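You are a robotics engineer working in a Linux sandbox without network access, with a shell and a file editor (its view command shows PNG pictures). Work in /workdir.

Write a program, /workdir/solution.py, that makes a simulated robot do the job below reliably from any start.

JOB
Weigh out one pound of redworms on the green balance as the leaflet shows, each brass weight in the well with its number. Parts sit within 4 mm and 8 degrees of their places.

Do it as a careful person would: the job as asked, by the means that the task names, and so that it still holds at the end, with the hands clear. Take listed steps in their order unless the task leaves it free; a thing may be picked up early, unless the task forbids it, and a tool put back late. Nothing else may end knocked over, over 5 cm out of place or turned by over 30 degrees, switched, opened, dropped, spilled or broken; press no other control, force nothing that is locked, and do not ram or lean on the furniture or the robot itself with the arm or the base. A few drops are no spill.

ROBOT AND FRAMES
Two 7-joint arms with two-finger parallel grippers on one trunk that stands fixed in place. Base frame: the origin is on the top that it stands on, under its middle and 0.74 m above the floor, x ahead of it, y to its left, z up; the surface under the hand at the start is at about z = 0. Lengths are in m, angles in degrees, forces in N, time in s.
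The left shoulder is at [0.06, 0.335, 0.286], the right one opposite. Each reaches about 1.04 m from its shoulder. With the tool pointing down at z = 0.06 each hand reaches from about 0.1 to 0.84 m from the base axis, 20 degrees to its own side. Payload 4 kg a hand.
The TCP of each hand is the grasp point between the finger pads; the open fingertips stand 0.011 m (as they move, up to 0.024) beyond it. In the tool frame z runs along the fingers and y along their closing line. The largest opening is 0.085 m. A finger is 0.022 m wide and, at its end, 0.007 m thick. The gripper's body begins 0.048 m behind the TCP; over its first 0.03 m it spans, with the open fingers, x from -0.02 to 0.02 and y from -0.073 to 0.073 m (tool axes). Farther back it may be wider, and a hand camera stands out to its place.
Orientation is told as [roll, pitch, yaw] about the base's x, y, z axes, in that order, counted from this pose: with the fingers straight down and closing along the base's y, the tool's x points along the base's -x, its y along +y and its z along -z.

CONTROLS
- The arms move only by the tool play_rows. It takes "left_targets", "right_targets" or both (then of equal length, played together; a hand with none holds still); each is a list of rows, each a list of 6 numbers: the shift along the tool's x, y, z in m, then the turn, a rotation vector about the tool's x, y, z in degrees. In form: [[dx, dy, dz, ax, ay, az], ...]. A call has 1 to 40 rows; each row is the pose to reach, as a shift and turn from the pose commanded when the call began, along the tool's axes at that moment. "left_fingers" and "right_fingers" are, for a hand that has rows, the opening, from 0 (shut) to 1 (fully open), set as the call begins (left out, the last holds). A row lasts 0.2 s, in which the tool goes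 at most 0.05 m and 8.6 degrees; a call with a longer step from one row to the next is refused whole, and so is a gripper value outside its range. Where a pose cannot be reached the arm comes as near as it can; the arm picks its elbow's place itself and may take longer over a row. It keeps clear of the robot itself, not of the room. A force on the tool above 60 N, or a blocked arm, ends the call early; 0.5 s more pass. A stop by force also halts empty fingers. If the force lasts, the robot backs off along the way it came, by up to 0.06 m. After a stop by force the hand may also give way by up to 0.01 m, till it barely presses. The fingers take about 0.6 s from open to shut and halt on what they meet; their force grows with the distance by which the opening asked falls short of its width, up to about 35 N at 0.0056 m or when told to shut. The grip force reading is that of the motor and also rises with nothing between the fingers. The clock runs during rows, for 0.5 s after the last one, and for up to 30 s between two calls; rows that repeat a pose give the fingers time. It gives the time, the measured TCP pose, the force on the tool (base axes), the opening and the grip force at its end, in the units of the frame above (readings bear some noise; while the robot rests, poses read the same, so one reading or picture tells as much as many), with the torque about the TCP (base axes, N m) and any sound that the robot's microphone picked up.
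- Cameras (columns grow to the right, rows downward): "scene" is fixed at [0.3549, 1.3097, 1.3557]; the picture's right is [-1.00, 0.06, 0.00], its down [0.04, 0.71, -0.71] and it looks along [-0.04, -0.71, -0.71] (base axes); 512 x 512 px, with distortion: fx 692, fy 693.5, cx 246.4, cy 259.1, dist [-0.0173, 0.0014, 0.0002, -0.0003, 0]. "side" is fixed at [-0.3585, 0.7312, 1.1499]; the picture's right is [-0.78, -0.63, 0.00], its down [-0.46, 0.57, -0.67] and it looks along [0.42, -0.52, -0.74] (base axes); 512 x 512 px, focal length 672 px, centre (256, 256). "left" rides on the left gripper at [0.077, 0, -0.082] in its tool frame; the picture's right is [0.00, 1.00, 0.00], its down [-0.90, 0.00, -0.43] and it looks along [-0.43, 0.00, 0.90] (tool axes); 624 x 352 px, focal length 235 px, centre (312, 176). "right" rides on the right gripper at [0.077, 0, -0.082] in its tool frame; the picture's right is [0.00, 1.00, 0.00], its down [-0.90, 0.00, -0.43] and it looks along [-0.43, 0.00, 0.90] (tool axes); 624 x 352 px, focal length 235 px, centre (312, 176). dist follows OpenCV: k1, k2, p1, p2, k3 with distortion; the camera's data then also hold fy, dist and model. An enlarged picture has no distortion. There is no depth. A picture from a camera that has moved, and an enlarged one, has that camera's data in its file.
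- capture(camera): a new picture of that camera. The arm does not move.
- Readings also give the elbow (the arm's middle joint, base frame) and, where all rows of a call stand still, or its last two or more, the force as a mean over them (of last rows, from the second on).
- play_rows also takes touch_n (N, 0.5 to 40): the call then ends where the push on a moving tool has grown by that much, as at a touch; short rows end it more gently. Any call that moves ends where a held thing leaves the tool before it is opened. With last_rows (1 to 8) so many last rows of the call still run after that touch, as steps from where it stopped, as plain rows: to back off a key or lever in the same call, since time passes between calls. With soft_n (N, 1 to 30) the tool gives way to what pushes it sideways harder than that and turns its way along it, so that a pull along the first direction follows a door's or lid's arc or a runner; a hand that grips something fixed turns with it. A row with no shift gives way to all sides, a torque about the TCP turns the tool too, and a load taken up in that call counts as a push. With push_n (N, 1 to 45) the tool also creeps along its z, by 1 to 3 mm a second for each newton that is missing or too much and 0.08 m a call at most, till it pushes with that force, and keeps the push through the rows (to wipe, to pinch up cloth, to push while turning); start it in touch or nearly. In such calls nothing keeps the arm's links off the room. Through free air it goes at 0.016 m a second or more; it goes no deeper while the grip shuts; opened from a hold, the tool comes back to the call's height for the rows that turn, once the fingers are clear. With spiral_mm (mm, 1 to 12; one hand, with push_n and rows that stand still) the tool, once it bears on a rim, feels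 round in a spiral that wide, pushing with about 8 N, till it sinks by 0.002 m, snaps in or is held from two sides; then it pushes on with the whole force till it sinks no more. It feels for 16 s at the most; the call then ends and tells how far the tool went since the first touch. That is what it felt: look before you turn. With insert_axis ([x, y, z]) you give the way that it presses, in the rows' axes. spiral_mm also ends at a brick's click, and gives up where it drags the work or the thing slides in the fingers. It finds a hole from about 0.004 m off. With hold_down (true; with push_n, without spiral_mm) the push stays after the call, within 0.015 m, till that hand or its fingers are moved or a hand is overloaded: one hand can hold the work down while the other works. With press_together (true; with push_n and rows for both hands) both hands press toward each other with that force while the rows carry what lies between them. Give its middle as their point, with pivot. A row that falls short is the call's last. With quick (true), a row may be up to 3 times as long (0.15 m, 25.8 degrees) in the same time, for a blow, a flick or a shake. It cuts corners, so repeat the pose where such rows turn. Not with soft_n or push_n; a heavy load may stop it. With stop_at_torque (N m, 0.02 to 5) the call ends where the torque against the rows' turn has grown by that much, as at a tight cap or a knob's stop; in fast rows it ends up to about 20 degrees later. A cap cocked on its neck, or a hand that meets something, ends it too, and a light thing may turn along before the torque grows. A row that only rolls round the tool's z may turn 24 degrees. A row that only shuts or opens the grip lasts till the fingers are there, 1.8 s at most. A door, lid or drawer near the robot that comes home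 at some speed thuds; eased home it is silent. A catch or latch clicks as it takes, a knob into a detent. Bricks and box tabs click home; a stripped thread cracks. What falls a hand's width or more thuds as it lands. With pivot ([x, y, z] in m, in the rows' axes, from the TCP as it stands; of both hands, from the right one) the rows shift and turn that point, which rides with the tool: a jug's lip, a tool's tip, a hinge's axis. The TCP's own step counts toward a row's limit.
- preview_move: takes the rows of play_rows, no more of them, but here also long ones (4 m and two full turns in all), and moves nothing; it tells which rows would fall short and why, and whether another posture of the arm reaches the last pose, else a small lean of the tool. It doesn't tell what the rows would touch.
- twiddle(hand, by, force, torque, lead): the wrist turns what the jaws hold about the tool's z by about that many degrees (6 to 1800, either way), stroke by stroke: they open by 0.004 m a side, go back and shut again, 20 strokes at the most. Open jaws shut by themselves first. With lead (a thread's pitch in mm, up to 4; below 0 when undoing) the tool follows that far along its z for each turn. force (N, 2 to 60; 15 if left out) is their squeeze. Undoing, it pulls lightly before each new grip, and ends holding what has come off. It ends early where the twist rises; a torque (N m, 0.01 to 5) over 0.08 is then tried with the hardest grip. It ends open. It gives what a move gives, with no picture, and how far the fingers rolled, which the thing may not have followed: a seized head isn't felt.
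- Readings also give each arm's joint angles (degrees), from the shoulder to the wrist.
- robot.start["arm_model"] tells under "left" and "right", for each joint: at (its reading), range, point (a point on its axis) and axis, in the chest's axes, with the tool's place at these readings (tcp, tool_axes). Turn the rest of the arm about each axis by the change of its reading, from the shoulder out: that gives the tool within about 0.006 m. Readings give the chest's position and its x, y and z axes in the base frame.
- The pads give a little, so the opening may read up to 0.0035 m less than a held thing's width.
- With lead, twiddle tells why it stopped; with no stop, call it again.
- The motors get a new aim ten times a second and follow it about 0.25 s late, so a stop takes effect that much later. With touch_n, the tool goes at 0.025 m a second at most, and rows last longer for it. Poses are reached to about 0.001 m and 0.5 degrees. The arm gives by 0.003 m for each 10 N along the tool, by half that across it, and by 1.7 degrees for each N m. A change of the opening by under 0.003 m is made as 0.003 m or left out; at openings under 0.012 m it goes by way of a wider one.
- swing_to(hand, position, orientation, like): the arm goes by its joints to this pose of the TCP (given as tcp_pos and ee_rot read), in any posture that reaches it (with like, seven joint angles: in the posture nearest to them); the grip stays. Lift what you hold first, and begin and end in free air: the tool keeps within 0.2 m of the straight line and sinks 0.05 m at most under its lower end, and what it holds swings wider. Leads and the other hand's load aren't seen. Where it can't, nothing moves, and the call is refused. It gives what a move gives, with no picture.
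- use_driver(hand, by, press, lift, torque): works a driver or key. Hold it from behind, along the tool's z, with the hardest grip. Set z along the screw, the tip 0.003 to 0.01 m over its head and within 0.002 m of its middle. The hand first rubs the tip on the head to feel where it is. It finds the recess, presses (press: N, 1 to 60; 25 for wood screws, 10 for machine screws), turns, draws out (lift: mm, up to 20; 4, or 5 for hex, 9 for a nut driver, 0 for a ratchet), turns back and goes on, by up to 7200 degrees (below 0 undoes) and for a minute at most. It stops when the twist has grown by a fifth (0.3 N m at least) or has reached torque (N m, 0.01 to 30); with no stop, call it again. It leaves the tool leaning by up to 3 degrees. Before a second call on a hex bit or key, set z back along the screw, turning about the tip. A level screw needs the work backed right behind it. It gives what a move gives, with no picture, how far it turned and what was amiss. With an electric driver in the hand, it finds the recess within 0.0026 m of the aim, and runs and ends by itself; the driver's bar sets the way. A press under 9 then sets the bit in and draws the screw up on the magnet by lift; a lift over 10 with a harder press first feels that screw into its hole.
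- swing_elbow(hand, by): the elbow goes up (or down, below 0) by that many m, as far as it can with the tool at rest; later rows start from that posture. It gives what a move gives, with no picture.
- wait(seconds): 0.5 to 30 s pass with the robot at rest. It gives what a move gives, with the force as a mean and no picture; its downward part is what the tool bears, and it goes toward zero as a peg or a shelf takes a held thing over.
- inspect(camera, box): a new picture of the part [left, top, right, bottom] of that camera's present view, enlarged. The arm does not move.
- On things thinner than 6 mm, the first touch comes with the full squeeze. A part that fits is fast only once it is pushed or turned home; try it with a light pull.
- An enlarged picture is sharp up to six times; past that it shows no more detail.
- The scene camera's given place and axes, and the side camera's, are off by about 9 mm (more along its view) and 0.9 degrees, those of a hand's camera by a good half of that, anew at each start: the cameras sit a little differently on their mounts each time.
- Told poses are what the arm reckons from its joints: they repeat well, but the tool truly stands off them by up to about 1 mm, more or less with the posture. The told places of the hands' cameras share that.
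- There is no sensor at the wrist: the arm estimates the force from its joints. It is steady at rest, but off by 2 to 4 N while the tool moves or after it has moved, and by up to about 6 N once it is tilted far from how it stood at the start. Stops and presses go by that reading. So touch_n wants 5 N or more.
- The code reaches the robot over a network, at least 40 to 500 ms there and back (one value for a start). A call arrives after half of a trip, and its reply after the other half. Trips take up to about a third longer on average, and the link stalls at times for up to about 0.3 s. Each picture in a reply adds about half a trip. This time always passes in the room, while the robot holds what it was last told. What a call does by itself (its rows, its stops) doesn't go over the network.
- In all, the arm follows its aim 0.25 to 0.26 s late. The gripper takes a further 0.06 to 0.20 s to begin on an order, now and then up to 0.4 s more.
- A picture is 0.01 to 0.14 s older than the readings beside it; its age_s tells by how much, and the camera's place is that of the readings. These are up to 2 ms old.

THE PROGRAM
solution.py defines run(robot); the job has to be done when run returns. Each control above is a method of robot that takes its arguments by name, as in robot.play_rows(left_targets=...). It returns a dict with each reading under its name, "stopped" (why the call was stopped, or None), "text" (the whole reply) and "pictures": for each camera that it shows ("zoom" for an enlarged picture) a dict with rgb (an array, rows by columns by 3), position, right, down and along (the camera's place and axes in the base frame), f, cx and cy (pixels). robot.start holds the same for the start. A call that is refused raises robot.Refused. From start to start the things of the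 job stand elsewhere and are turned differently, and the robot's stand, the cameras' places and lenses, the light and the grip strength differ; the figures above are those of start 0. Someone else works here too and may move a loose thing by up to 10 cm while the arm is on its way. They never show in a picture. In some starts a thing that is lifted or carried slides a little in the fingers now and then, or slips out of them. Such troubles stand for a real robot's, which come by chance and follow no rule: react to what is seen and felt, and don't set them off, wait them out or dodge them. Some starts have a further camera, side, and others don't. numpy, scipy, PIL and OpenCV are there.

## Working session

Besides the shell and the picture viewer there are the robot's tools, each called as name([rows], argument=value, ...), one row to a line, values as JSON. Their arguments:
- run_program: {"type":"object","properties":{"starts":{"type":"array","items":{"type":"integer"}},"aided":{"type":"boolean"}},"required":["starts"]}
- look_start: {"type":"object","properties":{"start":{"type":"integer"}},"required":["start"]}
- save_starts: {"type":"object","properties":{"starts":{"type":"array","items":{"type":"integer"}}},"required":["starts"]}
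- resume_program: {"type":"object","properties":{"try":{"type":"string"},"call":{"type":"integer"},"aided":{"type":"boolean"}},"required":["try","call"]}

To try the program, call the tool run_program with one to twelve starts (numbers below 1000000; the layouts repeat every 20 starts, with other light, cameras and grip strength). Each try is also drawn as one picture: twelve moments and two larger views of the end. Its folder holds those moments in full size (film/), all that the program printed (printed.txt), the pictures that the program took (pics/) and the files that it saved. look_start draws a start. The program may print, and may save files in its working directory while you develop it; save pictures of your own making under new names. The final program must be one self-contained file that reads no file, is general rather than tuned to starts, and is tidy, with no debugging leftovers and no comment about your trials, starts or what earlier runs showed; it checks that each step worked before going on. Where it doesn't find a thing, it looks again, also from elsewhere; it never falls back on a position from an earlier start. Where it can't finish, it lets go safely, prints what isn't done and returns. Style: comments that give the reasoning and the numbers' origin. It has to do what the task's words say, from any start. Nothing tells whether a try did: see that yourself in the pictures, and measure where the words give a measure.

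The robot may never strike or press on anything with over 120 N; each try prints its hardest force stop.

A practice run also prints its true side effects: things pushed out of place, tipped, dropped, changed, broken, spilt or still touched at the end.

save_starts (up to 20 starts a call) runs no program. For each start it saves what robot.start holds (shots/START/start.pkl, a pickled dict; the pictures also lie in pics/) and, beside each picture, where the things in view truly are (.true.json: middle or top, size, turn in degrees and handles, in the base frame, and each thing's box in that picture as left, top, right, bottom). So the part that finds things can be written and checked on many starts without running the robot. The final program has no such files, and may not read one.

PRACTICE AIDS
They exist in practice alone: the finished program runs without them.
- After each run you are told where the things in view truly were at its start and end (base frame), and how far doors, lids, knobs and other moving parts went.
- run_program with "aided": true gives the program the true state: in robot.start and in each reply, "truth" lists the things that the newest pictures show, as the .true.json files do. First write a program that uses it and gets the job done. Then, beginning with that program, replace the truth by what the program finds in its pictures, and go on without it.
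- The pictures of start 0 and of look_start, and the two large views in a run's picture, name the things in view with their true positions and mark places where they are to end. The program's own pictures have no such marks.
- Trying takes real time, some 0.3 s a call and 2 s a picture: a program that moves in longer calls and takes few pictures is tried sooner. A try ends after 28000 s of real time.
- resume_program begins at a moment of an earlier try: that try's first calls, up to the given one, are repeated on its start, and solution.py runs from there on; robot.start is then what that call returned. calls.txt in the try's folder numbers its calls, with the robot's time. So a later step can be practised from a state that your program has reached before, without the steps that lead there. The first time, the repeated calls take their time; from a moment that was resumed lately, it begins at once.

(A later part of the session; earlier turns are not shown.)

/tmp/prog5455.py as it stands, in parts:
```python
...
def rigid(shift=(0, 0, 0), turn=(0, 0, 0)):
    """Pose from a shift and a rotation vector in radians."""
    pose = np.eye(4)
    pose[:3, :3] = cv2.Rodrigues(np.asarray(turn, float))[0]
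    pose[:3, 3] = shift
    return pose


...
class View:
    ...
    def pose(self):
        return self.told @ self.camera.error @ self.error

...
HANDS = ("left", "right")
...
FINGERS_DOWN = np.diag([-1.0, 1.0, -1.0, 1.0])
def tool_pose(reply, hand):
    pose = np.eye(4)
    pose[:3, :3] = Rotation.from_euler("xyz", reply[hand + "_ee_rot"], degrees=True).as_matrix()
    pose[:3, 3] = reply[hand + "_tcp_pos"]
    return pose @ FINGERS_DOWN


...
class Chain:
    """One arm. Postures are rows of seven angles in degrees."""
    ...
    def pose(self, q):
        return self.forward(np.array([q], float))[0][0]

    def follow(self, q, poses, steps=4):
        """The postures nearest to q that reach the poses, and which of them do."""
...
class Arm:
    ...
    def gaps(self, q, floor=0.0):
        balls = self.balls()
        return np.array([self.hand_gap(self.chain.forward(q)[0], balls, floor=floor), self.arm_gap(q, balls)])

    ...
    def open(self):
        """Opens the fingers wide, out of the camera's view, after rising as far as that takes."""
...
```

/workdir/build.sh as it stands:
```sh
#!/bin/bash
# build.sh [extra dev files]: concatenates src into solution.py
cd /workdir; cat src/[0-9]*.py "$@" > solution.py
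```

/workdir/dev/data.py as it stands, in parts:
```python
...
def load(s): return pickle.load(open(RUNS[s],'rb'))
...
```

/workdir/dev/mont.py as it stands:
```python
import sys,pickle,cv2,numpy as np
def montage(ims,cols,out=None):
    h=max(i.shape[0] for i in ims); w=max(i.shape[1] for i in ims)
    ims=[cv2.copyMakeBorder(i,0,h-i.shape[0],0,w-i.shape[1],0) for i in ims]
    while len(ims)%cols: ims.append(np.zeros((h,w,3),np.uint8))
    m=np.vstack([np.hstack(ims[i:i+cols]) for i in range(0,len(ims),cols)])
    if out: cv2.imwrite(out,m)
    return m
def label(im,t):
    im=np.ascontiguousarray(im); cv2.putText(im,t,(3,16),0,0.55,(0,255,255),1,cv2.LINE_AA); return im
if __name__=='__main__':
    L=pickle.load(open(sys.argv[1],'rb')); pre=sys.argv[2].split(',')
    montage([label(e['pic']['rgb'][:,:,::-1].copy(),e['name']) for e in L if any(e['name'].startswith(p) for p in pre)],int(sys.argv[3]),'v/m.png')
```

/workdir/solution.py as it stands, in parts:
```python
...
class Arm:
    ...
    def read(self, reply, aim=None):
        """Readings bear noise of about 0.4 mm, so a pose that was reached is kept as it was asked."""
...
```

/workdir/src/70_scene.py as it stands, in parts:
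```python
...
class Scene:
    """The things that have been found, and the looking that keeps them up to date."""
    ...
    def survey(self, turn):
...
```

```bash
cd /workdir && cat src/80_handle.py src/90_job.py dev/wrap.py; cat /tmp/s1.py; cat dev/state.py
```

```text
# ----------------------------------------------------------------------------
# Taking and setting down
# ----------------------------------------------------------------------------
TOUCH = 7  # newtons; the estimate is off by up to 4 while the tool moves
FIRM = 10  # the same, plus the 4.5 N with which the loaded beam pushes back


def gauge(scene, arm):
    """Measures how the held thing sits in the fingers, which may have pushed it or let it slide."""
    thing = arm.held
    # The pads centre it and line it up: it can only have slid in their plane or swivelled about the closing line.
    doubts = doubt((0.002, 0.0007), 0.002, (1, 4), 2, inv(arm.grip))
    view = arm.look(thing, 0.015)
    thing.pose = view.tool @ arm.grip
    share = scene.refit(thing, [view], doubts)
    if share < CLEAR:
        wide, blockers = arm.look(thing, 0.03), scene.room.blockers([thing])
        guesses = [Thing(thing.shape, wide.tool @ rigid((x, 0, z)) @ spin(Y, turn) @ arm.grip)
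                   for x, z, turn in product((-0.005, 0, 0.005), (0, 0.006, 0.012, 0.018), (-30, -15, 0, 15, 30))]
        better, slid = refined(best_fit(guesses, [wide], 1.5 * doubts, 0.003, blockers)[1], [wide], doubts, blockers)
        if better > max(FAINT, share + 0.08):
            thing.pose, view = slid.pose, wide
        elif not share:
            raise Setback(f"the {thing.shape.name} is not as expected in the fingers", thing)
    measured = inv(view.tool) @ thing.pose
    # Reflections in a cup's wall put its fit off by about 1 mm, so half of a small change is believed.
    small = thing.shape.clear and np.linalg.norm((measured - arm.grip)[:3, 3]) < 0.004
    arm.grip = blend(arm.grip, measured, 0.5 if small else 1)
    thing.pose = view.tool @ arm.grip


def locate(scene, arm, thing, doubts):
    """Measures a thing anew from where the hand is; each posture has its own small error."""
    if not scene.refit(thing, [arm.look(thing, 0.015)], doubts):
        raise Setback(f"the {thing.shape.name} is no longer where it was", thing)


def take(scene, plan):
    arm, thing, hold = plan.arm, plan.thing, plan.hold
    name, before = thing.shape.name, thing.middle
    arm.go(plan.q, shifted(thing.pose @ hold.pose, BACK))
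    locate(scene, arm, thing, doubt(0.003, 0.001, 1.5, 2))
    if np.linalg.norm(thing.middle - before) > 0.004:  # more than the plan's clearances allow for
        raise Setback(f"the {name} has shifted")
    grasp = thing.pose @ hold.pose @ arm.lag
    arm.set_fingers(plan.opening)
    if not arm.move([shifted(grasp, BACK - 0.01), grasp], touch_n=TOUCH):
        raise Setback(f"the hand was stopped short of the {name}", thing)
    arm.set_fingers(0)
    if not -0.007 < arm.width - hold.width < 0.003:  # the pads give by up to 3.5 mm
        arm.set_fingers(plan.opening)
        raise Setback(f"the fingers did not close on the {name} as they should", thing)
    arm.held, arm.grip = thing, inv(hold.pose)
    if not arm.move([shifted(grasp, 0, RISE), shifted(grasp, BACK, RISE)], step=0.008):
        raise Setback(f"the {name} could not be lifted", thing)


def lower(scene, arm, place, goal):
    """Brings the held thing down into its place. The play is 1.5 mm, so it is measured on the way."""
    thing, carrier = arm.held, scene.all(place.carrier)[0]
    turn = spin(Z, heading(inv(scene.seat(place)) @ goal))
    lowest = Balance.LOWEST + (Tray.FLOOR if thing.shape.round else 0)

    def aim(height, aside=(0, 0)):
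        return rigid((*aside, height)) @ scene.seat(place) @ turn @ inv(arm.grip) @ arm.lag

    if thing.shape.round:
        locate(scene, arm, carrier, doubt(0.002, 0.004, 0.3, 1.5))
    # The rim stands 8 mm above the seat. After a miss, the next tries feel round about.
    for aside in 0.0015 * np.array([(0, 0), (0, 0), (1, 0), (-0.5, 0.87), (-0.5, -0.87)]):
        if not arm.move([aim(0.014)], touch_n=TOUCH):
            raise Setback(f"something is in the way of the {thing.shape.name}", carrier)
        gauge(scene, arm)
        if thing.shape.round:
            scene.refit(carrier, [arm.look(carrier, 0.005)], doubt(0.0007, 0.001, 0.2, 0.4))
        # A raised pan gives way, so only near its stop does the height tell the seat from the rim.
        sink = max(0.0005, scene.seat(place)[2, 3] - lowest - 0.0005)
        arm.move([aim(0.012, aside), aim(-sink, aside)], step=0.003, touch_n=FIRM)
        # On a rim it may swivel in the fingers instead of stopping the arm: the foot's highest point tells.
        lag = arm.lag
        gauge(scene, arm)
        arm.lag = lag  # that picture was taken while the arm gave
        if carry(thing.pose, thing.shape.foot)[:, 2].max() < lowest + 0.005:
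            if sink > 0.002:
                arm.move([aim(0, aside)], step=0.002)  # lets the pan come back gently
            return
        arm.move([shifted(arm.pose, 0, 0.014)], step=0.004)
    raise Setback(f"the {thing.shape.name} would not go into its place", carrier)


def release(arm, width):
    arm.held = None
    arm.set_fingers(max(width, arm.width) + SPARE[1])
    arm.move([shifted(arm.pose, BACK)], step=0.008)
    arm.open()


def put(scene, plan):
    """Sets the held thing down: in its place if there is a way, else at a free spot. Tells which."""
    arm, thing, place, width, stow = plan.arm, plan.thing, plan.place, plan.hold.width, plan.stow
    for _ in range(3):  # it may slide in the fingers on the way, and then the way is chosen anew
        grip = arm.grip
        stow = best_stow(arm, thing, Hold(0, inv(grip), width), destinations(scene, arm, thing, place)) or stow
        arm.go(stow.q, shifted(stow.goal @ inv(grip), 0, HOVER))
        gauge(scene, arm)
        slid = twist(inv(grip) @ arm.grip)
        if np.linalg.norm(slid[:3]) < 0.003 and np.linalg.norm(slid[3:]) < np.radians(6):
            break
    if stow.final:
        lower(scene, arm, place, stow.goal)
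    else:
        down = stow.goal @ inv(arm.grip) @ arm.lag
        arm.move([shifted(down, 0, HOVER - 0.01), shifted(down, 0, -0.002)], touch_n=TOUCH)
    release(arm, width)
    return stow.final


def perches(shape):
    """Poses, told from the seat, in which one side of the foot rests on the rim, 8 mm up."""
    for turn, over in product(range(0, 360, 45), (0.003, 0.007)):
        half = carry(spin(Z, -turn), shape.foot)[:, 0].max()
        lean = turned_about(np.eye(4), -half * X, spin(Y, -np.degrees(np.arctan2(0.008, 2 * half - over))))
        yield spin(Z, turn) @ rigid(over * X) @ lean @ spin(Z, -turn)


def verify(scene, thing, place, views):
    """Makes sure that a thing sits in its place. A bad or faint result earns pictures from two more sides."""
    shape = thing.shape
    doubts = doubt(0.0015, 0.002, 3, 0) if shape.round else doubt(0.0015, 0.004, 1, 1.5)
    seat = scene.seat(place) @ spin(Z, heading(inv(scene.seat(place)) @ thing.pose))
    for enough in (CLEAR, FOUND):
        if shape.round:
            thing.pose = seat
        share = scene.refit(thing, views, doubts)
        rival, perched = best_fit([Thing(shape, seat @ pose) for pose in perches(shape)], views, doubts, 0.002,
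                                  scene.room.blockers([thing]))
        if rival > max(share + 0.03, FAINT):
            share, thing.pose = rival, perched.pose
        if share >= enough and scene.sits(thing, place):
            thing.pose = thing.pose @ aligned(Z, thing.pose[2, :3])  # what sits in its place stands level
            return
        if enough == CLEAR:
            views = views + scene.close_views(thing, (35, 35), 0.015, views)
    raise Setback(f"the {shape.name} does not sit right", *([] if share >= FOUND else [thing]))


def carry_out(scene, plan):
    arm, thing, place = plan.arm, plan.thing, plan.place
    carrier = scene.all(place.carrier)[0]
    arm.other.park()
    if plan.stow.final and place.carrier is BALANCE:
        # A tray hides its pan. So the pan is measured first, from the posture that will bring the tray.
        arm.go(plan.stow.q)
        locate(scene, arm, carrier, doubt(0.002, 0.001, 0, 1))
        if scene.occupant(place):
            return
    take(scene, plan)
    gauge(scene, arm)
    if not put(scene, plan):
        locate(scene, arm, thing, doubt(0.002, 0.002, 3, 2))
        scene.settle(thing)
        return
    if thing.shape.round:  # the pan may have moved when the fingers let go
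        scene.refit(carrier, [arm.look(carrier, 0.01)], doubt(0.001, 0.004, 0.3, 1))
    verify(scene, thing, place, [arm.look(thing, 0.015)])


def let_go(scene, arm):
    """After a setback: sets down whatever is held, by feel, and takes the hand out into free air."""
    thing = arm.held
    if thing:
        arm.move([shifted(arm.pose, 0, max(0.015, HOVER + 0.03 - thing.shell[:, 2].min()))], step=0.008)
        stow = best_stow(arm, thing, Hold(0, inv(arm.grip), arm.width), destinations(scene, arm, thing, None))
        with suppress(NoWay):
            if stow:
                arm.go(stow.q, shifted(stow.goal @ inv(arm.grip), 0, HOVER))
        arm.move([shifted(arm.pose, 0, -thing.shell[:, 2].min() - 0.01)], touch_n=TOUCH)
        release(arm, arm.width)
    arm.escape(Arm.TRANSIT)
    arm.open()
    return [thing] if thing else []


# ----------------------------------------------------------------------------
# The job
# ----------------------------------------------------------------------------
def recover(scene, setback):
    """Frees the hands, drops what is in doubt from the record, and finds it again."""
    print(f"Setback: {setback}.")
    doubted = list(setback.doubted)
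    for arm in scene.arms:
        try:
            doubted += let_go(scene, arm)
        except Setback as another:
            doubted += another.doubted
            if not arm.held:
                arm.open()
    for thing in doubted:
        scene.forget(thing)
    return list(dict.fromkeys(doubted))


def check(scene):
    """Looks at each tray from two sides and measures all that should sit on it."""
    for place in STEPS[0] + STEPS[1]:
        tray = scene.occupant(place)
        views = scene.close_views(tray, (30, 30), 0.04)
        verify(scene, tray, place, views)
        for well in PLACES:
            if well.carrier is tray.shape and scene.occupant(well):
                verify(scene, scene.occupant(well), well, views)


def work(scene):
    """Fills the places step by step. Returns when all are filled and have been checked."""
    last_seen, searched = [], False
    for _ in range(30):  # ten parts, and twice as many moves for stops on the way and setbacks
        try:
            if scene.missing() and not searched:
                scene.search(last_seen)
                searched = True
            steps = [[place for place in step if not scene.occupant(place)] for step in STEPS]
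            places = next(filter(None, steps), None)
            if not places:
                check(scene)
                if all(map(scene.occupant, PLACES)):
                    return
                continue
            plan = choose(scene, places) if scene.all(BALANCE) else None
            if not plan:
                return
            carry_out(scene, plan)
        except Setback as setback:
            last_seen, searched = recover(scene, setback), False


def run(robot):
    scene = Scene(robot)
    for _ in range(3):
        try:
            scene.first_look()
        except Setback as setback:
            recover(scene, setback)
        else:
            work(scene)
            break
    for arm in scene.arms:
        try:
            arm.park()
        except Setback as setback:
            print(f"Setback: {setback}.")
    undone = [place.shape.name for place in PLACES if not scene.occupant(place)]
    print("Not in place: " + ", ".join(undone) + "." if undone else "One pound of redworms is weighed out.")


# ---- dev wrapper (not part of the final program) ----
import pickle, time, traceback
_S = dict(n=0, t=0.0, truth=[], out=None, views=[])
def _say(*a):
    if _S['out'] is None: return
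    print(f"[{_S['n']:3d} {_S['t']:6.1f}s]", *a, file=_S['out'], flush=True)
def _mm(v): return '(' + ','.join(f'{1e3*x:.1f}' for x in v) + ')'
_KEY = {'8 oz ': 'eight', '4 oz ': 'four ', '2 oz ': 'two o', 'cup o': 'redwo', 'black': 'black', 'white': 'white', 'green': 'green'}
def _true(thing):
    k = _KEY.get(thing.shape.name[:5])
    c = [t for t in _S['truth'] if k and t['name'].startswith(k)]
    if not c: return ''
    t = min(c, key=lambda t: np.linalg.norm(np.array(t['centre']) - thing.middle))
    return f" | err{_mm(thing.middle - t['centre'])} true tilt {t.get('tilt')} yaw {t.get('yaw')}"
def _desc(t): return f"{t.shape.name[:9]} at{_mm(t.middle)} tilt {tilt(t.pose):.1f} yaw {heading(t.pose):.1f}"
class _Rec:
    def __init__(s, robot, save=True):
        s._r, s.start, s.Refused = robot, robot.start, robot.Refused
        s.f = open('rec.pkl', 'wb') if save else None
        s.dump(dict(robot.start))
    def dump(s, x):
        if s.f: pickle.dump(x, s.f); s.f.flush()
    def __getattr__(s, name):
        def call(**kw):
            _S['n'] += 1
            try: r = getattr(s._r, name)(**kw)
            except s._r.Refused as e:
                s.dump((name, kw, str(e))); _say('REFUSED', name, str(e)[:200]); raise
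            s.dump((name, kw, dict(r)))
            _S['t'] = r.get('time', _S['t'])
            if r.get('truth') and r.get('pictures'): _S['truth'] = r['truth']
            if r.get('stopped'): _say('STOPPED', name, r['stopped'])
            if name == 'play_rows':
                h = 'left' if 'left_targets' in kw else 'right'
                _say('   rows', h, len(kw[h + '_targets']), {k: (round(v, 3) if isinstance(v, float) else v) for k, v in kw.items() if 'targets' not in k}, 'tcp', _mm(r[h + '_tcp_pos']), 'F', r[h + '_contact_force'], 'w', r[h + '_width'], 'g', r[h + '_grasp_force'])
            return r
        return call
def _wrap(owner, name, after=None, before=None):
    g = globals(); f = g[name] if owner is None else getattr(owner, name)
    def w(*a, **k):
        pre = before(*a, **k) if before else None
        t0 = time.process_time(); r = f(*a, **k); _S['cpu'] = time.process_time() - t0
        if after: after(r, pre, *a, **k)
        return r
    if owner is None: g[name] = w
    else: setattr(owner, name, w)
def _a(r, pre, *a, **k):
    if _S.get('fresh', True) or r[0] > _S['share']: _S['share'] = r[0]; _S['best'] = r[1]
    _S['fresh'] = False
_wrap(None, 'refined', _a)
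def _a(r, pre, scene, thing, views, doubts):
    d = twist(inv(pre) @ _S['best'].pose)
    _say(f"refit {'ok ' if r else 'BAD'} {_S['share']:.2f} {_desc(thing)} moved{_mm(_S['best'].middle - carry(pre, thing.shape.middle))} {np.degrees(np.linalg.norm(d[3:])):.1f}deg views {[v.n for v in views]}" + _true(thing))
    _S['views'].append((_S['n'], views, Thing(_S['best'].shape, _S['best'].pose), Thing(thing.shape, pre)))
_wrap(Scene, 'refit', _a, lambda scene, thing, *a: (_S.update(fresh=True), thing.pose)[1])
def _a(r, pre, arm, *a, **k): r.n, r.width, r.hand = _S['n'], arm.width, arm.name
_wrap(Arm, 'look', _a)
def _a(r, pre, shapes, views, *a, **k):
    _say(f"identify {r[0]:.2f} {_desc(r[1])} views {[v.n for v in views]}" + _true(r[1])); _S['views'].append((_S['n'], views, Thing(r[1].shape, r[1].pose), None))
_wrap(None, 'identify_round', _a); _wrap(None, 'identify_flat', _a)
def _plan(p): return p and f"{p.arm.name} {_desc(p.thing)} cost {p.cost:.2f} hold lean {lean_of(p.hold.pose):.0f} z {p.hold.pose[2,3]*1e3:.0f} w {p.hold.width*1e3:.0f} open {p.opening*1e3:.0f} final {p.stow.final} goal{_mm(p.stow.goal[:3,3])}"
def _state(sc): return dict(n=_S['n'], things=[(t.shape.name, getattr(t.shape, 'lean', 0), t.pose) for t in sc.things], arms=[(a.q, a.pose, a.width, a.camera.error, a.camera.cast) for a in sc.arms])
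_wrap(None, 'choose', lambda r, pre, *a: _say(f"PLAN ({_S['cpu']:.0f}s)", _plan(r)), lambda sc, *a: _S.setdefault('states', []).append(_state(sc)))
_wrap(None, 'recover', None, lambda scene, s: _say('SETBACK', s, [t.shape.name for t in s.doubted], '@', [f.name for f in traceback.extract_tb(s.__traceback__) if f.name != 'w'][1:]))
_wrap(Scene, 'first_look', lambda r, pre, s: _say('FIRST LOOK missing', [m.name for m in s.missing()], 'cal', [_mm(a.camera.error[:3, 3]) for a in s.arms]), lambda s: _S.update(scene=s))
_wrap(None, 'gauge', lambda r, pre, scene, arm: _say('gauge slid', _mm(carry(arm.grip, arm.held.shape.middle) - carry(pre, arm.held.shape.middle)), np.degrees(twist(arm.grip @ inv(pre))[3:]).round(1), 'lag', _mm(arm.lag[:3, 3])), lambda scene, arm: arm.grip)
def _dump(path):
    fits = [(n, [dict(n=v.n, pose=v.pose, width=v.width, hand=v.hand) for v in views], best.shape.name, best.pose, pre and pre.pose) for n, views, best, pre in _S['views']]
    pickle.dump(dict(fits=fits, states=_S.get('states'), cams={a.name: (a.camera.error, a.camera.cast) for a in _S['scene'].arms}), open(path, 'wb'))
_run = run
def run(robot, save=True, out='diag.txt'):
    _S['out'] = open(out, 'w'); t0 = time.process_time()
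    try: _run(_Rec(robot, save))
    except Exception:
        _say(traceback.format_exc()); print(traceback.format_exc()[-400:])
        if not save: raise
    if save: _dump('fits.pkl')
    print(f"calls {_S['n']} time {_S['t']:.0f} cpu {time.process_time()-t0:.0f}")
import sys; sys.path.insert(0,'/workdir/dev')
from state import *
import json
for n in range(20):
    st=pickle.load(open(f'shots/{n}/start.pkl','rb')); sc=Scene(Fake(st)); out=[]
    for a in sc.arms:
        c,r=a.body(a.q[None],a.balls()); c=c[0]
        w=[(distance(s,c)-r).min() for s in sc.room.walls]
        out.append(f"{a.name[0]} tcp {a.pose[:3,3].round(2)} gap {a.gap(a.q[None])[0]*1e3:5.0f} hand {a.hand_gap(a.pose[None],a.balls())[0]*1e3:4.0f} leaf {min(w[:3])*1e3:4.0f} ymin {(c[:,1]-r).min():.2f} shelf {w[-1]*1e3:4.0f} zmax {(c[:,2]+r).max():.2f}")
    T=[t for f in glob.glob(f'shots/{n}/pics/*.true.json') for t in (lambda j: j if isinstance(j,list) else j.get('things',[]))(json.load(open(f)))]
    lf=[t for t in T if 'leaf' in t['name']]
    print(n,' | '.join(out), lf[0]['centre'] if lf else '')
# state.py: builds a Scene (current src) from a state saved by the wrapper, with a robot that just goes where told
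import sys; sys.path.insert(0,'/workdir/dev')
from replay import *
globals().update(program()); import os
class Fake:
    class Refused(Exception): pass
    def __init__(s,st): s.start=st; s.r=dict(st)
    def swing_to(s,hand,position,orientation,like):
        s.r=dict(s.r); s.r[hand+'_tcp_pos']=position; s.r[hand+'_ee_rot']=orientation; s.r[hand+'_joint angles']=like; return s.r
def first(d):
    return pickle.load(open(rundir(d)+'/rec.pkl','rb'))
def scene_from(start,state):
    sc=Scene(Fake(start)); shapes={s.name:s for s in (*WANTED,BOARD,LEAFLET)}
    for name,lean,pose in state['things']:
        sh=shapes[name]
        if lean: sh=TIPPED[lean>0]
        sc.things.append(Thing(sh,pose))
    sc.room.learn_bounds(sc.all(LEAFLET)[0]); sc.room.travel=.078; sc.floor=[Thing(FLOOR,sc.all(LEAFLET)[0].pose)]
    for a,(q,pose,w,e,c) in zip(sc.arms,state['arms']): a.q,a.pose,a.width,a.camera.error,a.camera.cast=q,pose,w,e,c
    return sc
def states(d):
    d=rundir(d)
    if os.path.exists(d+'/states.pkl'): return pickle.load(open(d+'/states.pkl','rb'))
    return pickle.load(open(d+'/fits.pkl','rb'))['states']
def open_places(sc): return next(filter(None,[[p for p in step if not sc.occupant(p)] for step in STEPS]),None)
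```

```bash
cd /workdir && cat dev/replay.py && cat > /tmp/s2.py <<'E'
import sys; sys.path.insert(0,'/workdir/dev')
from state import *
class F2(Fake):
    def __init__(s,st):
        super().__init__(st); s.ch={h:Chain(st,h) for h in HANDS}; s.log=[]
    def swing_to(s,hand,position,orientation,like):
        s.log.append(hand[0]+'s'); return super().swing_to(hand,position,orientation,like)
    def play_rows(s,**kw):
        h='left' if 'left_targets' in kw else 'right'
        row=kw[h+'_targets'][-1]; pose=tool_pose(s.r,h)@rigid(row[:3],np.radians(row[3:]))
        q,_=s.ch[h].follow([s.r[h+'_joint angles']],pose[None],10)
        s.r=dict(s.r); s.r[h+'_tcp_pos']=pose[:3,3].tolist(); s.r[h+'_ee_rot']=Rotation.from_matrix((pose@FINGERS_DOWN)[:3,:3]).as_euler('xyz',degrees=True).tolist(); s.r[h+'_joint angles']=q[0].tolist()
        s.log.append(h[0]+'R'+str(np.round(np.array(row[:3])*1e3).astype(int))); return s.r
    def capture(s,camera): s.log.append('P'); return dict(pictures=s.start['pictures'])
def one(n):
    st=pickle.load(open(f'/workdir/shots/{n}/start.pkl','rb')); st.setdefault('stopped',None); r=F2(st); sc=Scene(r)
    g=[(a.gaps(a.q[None])[:,0]*1e3).round().tolist() for a in sc.arms]
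    try: v=len(sc.survey(0))
    except Setback as e: v=repr(e)
    return f"{n} gaps {g} span {np.round(sc.room.span,2)} views {v} {' '.join(r.log)}"
from multiprocessing import Pool
with Pool(4) as p:
    for l in p.imap(one,range(20)): print(l)
E
nproc; OMP_NUM_THREADS=1 timeout 550 python3 /tmp/s2.py
```

```text
# replay.py RUNDIR [upto]: runs that try's own solution.py (or src with SRC=1) on its recorded replies
import sys,os,pickle,glob,numpy as np,cv2
sys.path.insert(0,'/workdir/dev')
from mont import *
np.set_printoptions(precision=3,suppress=True,linewidth=200)
class End(BaseException): pass
def records(d):
    f=open(d+'/rec.pkl','rb'); o=[]
    while True:
        try: o.append(pickle.load(f))
        except (EOFError,pickle.UnpicklingError): return o
class Player:
    class Refused(Exception): pass
    def __init__(s,d,upto=10**9): s.L=records(d); s.start=s.L[0]; s.i=0; s.upto=upto
    def __getattr__(s,name):
        def call(**kw):
            s.i+=1
            if s.i>=len(s.L) or s.i>s.upto: raise End
            n,k,r=s.L[s.i]
            if n!=name: print('DIVERGED at',s.i,n,name); raise End
            if isinstance(r,str): raise s.Refused(r)
            return r
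        return call
def rundir(d): return d if os.path.isdir(d) else sorted(glob.glob(f'/workdir/runs/{d}*'))[0]
def program(d=None):
    code=open(d+'/solution.py').read() if d else ''.join(open(f).read() for f in sorted(glob.glob('/workdir/src/[0-9]*.py'))+['/workdir/dev/wrap.py'])
    fn=f'/tmp/prog{os.getpid()}.py'; open(fn,'w').write(code); ns={}; exec(compile(code,fn,'exec'),ns); return ns
def replay(d,upto=10**9,src=False):
    d=rundir(d); ns=program(None if src else d)
    try: ns['run'](Player(d,upto),False,f'/tmp/diag{os.getpid()}.txt')
    except End: pass
    return ns
def draw(ns,view,things,text='',zoom=1,cols=((0,255,0),(255,0,255),(255,255,0))):
    im=cv2.resize(view.rgb[:,:,::-1].astype(np.uint8),None,fx=zoom,fy=zoom,interpolation=cv2.INTER_CUBIC)
    for t,col in zip(things,cols):
        if t is None: continue
        e=ns['visible_edges'](t,view,[])
        for u in view.project(ns['carry'](t.pose,e[:,:3])): cv2.circle(im,tuple((((u+.5)*zoom-.5)*16).round().astype(int)),12,col,-1,cv2.LINE_AA,4)
    return label(im,text)
2
0 gaps [[30.0, 25.0], [30.0, -29.0]] span [-0.58  0.75] views 9 rR[100   0   0] rs rs rs ls ls ls ls P ls ls P ls P ls P ls P ls rs rs P rs rs P rs P rs P
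1 gaps [[30.0, -6.0], [30.0, 20.0]] span [-0.5   0.75] views 9 rs rs lR[ 35 -35  35] ls ls ls P ls ls P ls P ls P ls P ls rs rs P rs rs P rs P rs P
2 gaps [[30.0, 16.0], [30.0, 20.0]] span [-0.54  0.75] views 9 rs rs rs rs rs ls ls ls P ls ls P ls P ls P ls P ls rs rs P rs rs P rs P rs P
3 gaps [[30.0, -22.0], [24.0, 30.0]] span [-0.47  0.75] views 9 rs rs lR[ 52 -52  52] ls ls ls ls P ls ls P ls P ls P ls P ls rs rs P rs rs P rs P rs P
4 gaps [[30.0, 30.0], [30.0, 22.0]] span [-0.46  0.75] views 9 rs rs ls ls P ls ls P ls P ls P ls P ls rs rs P rs rs P rs P rs P
5 gaps [[30.0, 23.0], [30.0, 19.0]] span [-0.46  0.75] views 9 rs rs ls ls P ls ls P ls P ls P ls P ls rs rs P rs rs P rs P rs P
6 gaps [[30.0, 28.0], [30.0, -21.0]] span [-0.58  0.75] views 9 rR[100   0   0] rs rs rs ls ls ls ls P ls ls P ls P ls P ls P ls rs rs P rs rs P rs P rs P
7 gaps [[30.0, -36.0], [30.0, 20.0]] span [-0.57  0.75] views 9 rs rs rs rs rs lR[ 64 -64  64] ls ls ls P ls ls P ls P ls P ls P ls rs rs P rs rs P rs P rs P
8 gaps [[30.0, 29.0], [30.0, -28.0]] span [-0.46  0.75] views 9 rR[ 58 -58  58] rs ls ls ls ls P ls ls P ls P ls P ls P ls rs rs P rs rs P rs P rs P
9 gaps [[30.0, 13.0], [30.0, 20.0]] span [-0.62  0.75] views 9 rs rs rs rs ls ls ls ls P ls ls P ls P ls P ls P ls rs rs P rs rs P rs P rs P
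10 gaps [[30.0, 3.0], [30.0, 10.0]] span [-0.49  0.75] views 9 rs rs rs ls ls ls P ls ls P ls P ls P ls P ls rs rs P rs rs P rs P rs P
11 gaps [[30.0, 5.0], [30.0, -17.0]] span [-0.56  0.75] views 9 rR[140   0   0] rs rs rs rs ls ls ls P ls ls P ls P ls P ls P ls rs rs P rs rs P rs P rs P
12 gaps [[30.0, 24.0], [30.0, 20.0]] span [-0.61  0.75] views 9 rs rs rs ls ls ls P ls ls P ls P ls P ls P ls rs rs P rs rs P rs P rs P
13 gaps [[27.0, -13.0], [30.0, 15.0]] span [-0.5   0.75] views 9 rs rs rs rs lR[ 40 -40  40] ls ls P ls ls P ls P ls P ls P ls rs rs P rs rs P rs P rs P
14 gaps [[30.0, 30.0], [30.0, -30.0]] span [-0.46  0.75] views 9 rR[ 58 -58  58] rs ls ls ls ls P ls ls P ls P ls P ls P ls rs rs P rs rs P rs P rs P
15 gaps [[30.0, -18.0], [30.0, -35.0]] span [-0.56  0.75] views 9 rR[140   0   0] rs rs rs lR[ 46 -46  46] ls ls ls ls P ls ls P ls P ls P ls P ls rs rs P rs rs P rs P rs P
16 gaps [[30.0, 30.0], [30.0, 19.0]] span [-0.46  0.75] views 9 rs rs rs ls ls P ls ls P ls P ls P ls P ls rs rs P rs rs P rs P rs P
17 gaps [[30.0, 9.0], [30.0, 28.0]] span [-0.46  0.75] views 9 rs rs rs rs rs ls ls ls P ls ls P ls P ls P ls P ls rs rs P rs rs P rs P rs P
18 gaps [[30.0, 21.0], [30.0, -7.0]] span [-0.65  0.75] views 9 rR[35 35 35] rs rs rs rs ls ls ls P ls ls P ls P ls P ls P ls rs rs P rs rs P rs P rs P
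19 gaps [[-17.0, 30.0], [30.0, -28.0]] span [-0.46  0.75] views 9 rR[ 58 -58  58] rs rs lR[  0   0 -50] ls ls P ls ls P ls P ls P ls P ls rs rs P rs rs P rs P rs P
```

```bash
cd /workdir && ./build.sh dev/wrap.py && python3 -c "import ast;ast.parse(open('solution.py').read())" && cp -r src /tmp/src010 && df -h /workdir | tail -1 && du -sh runs
```

```text
/dev/vda        252G  4.8G   77G   6% /
2.9G	runs
```

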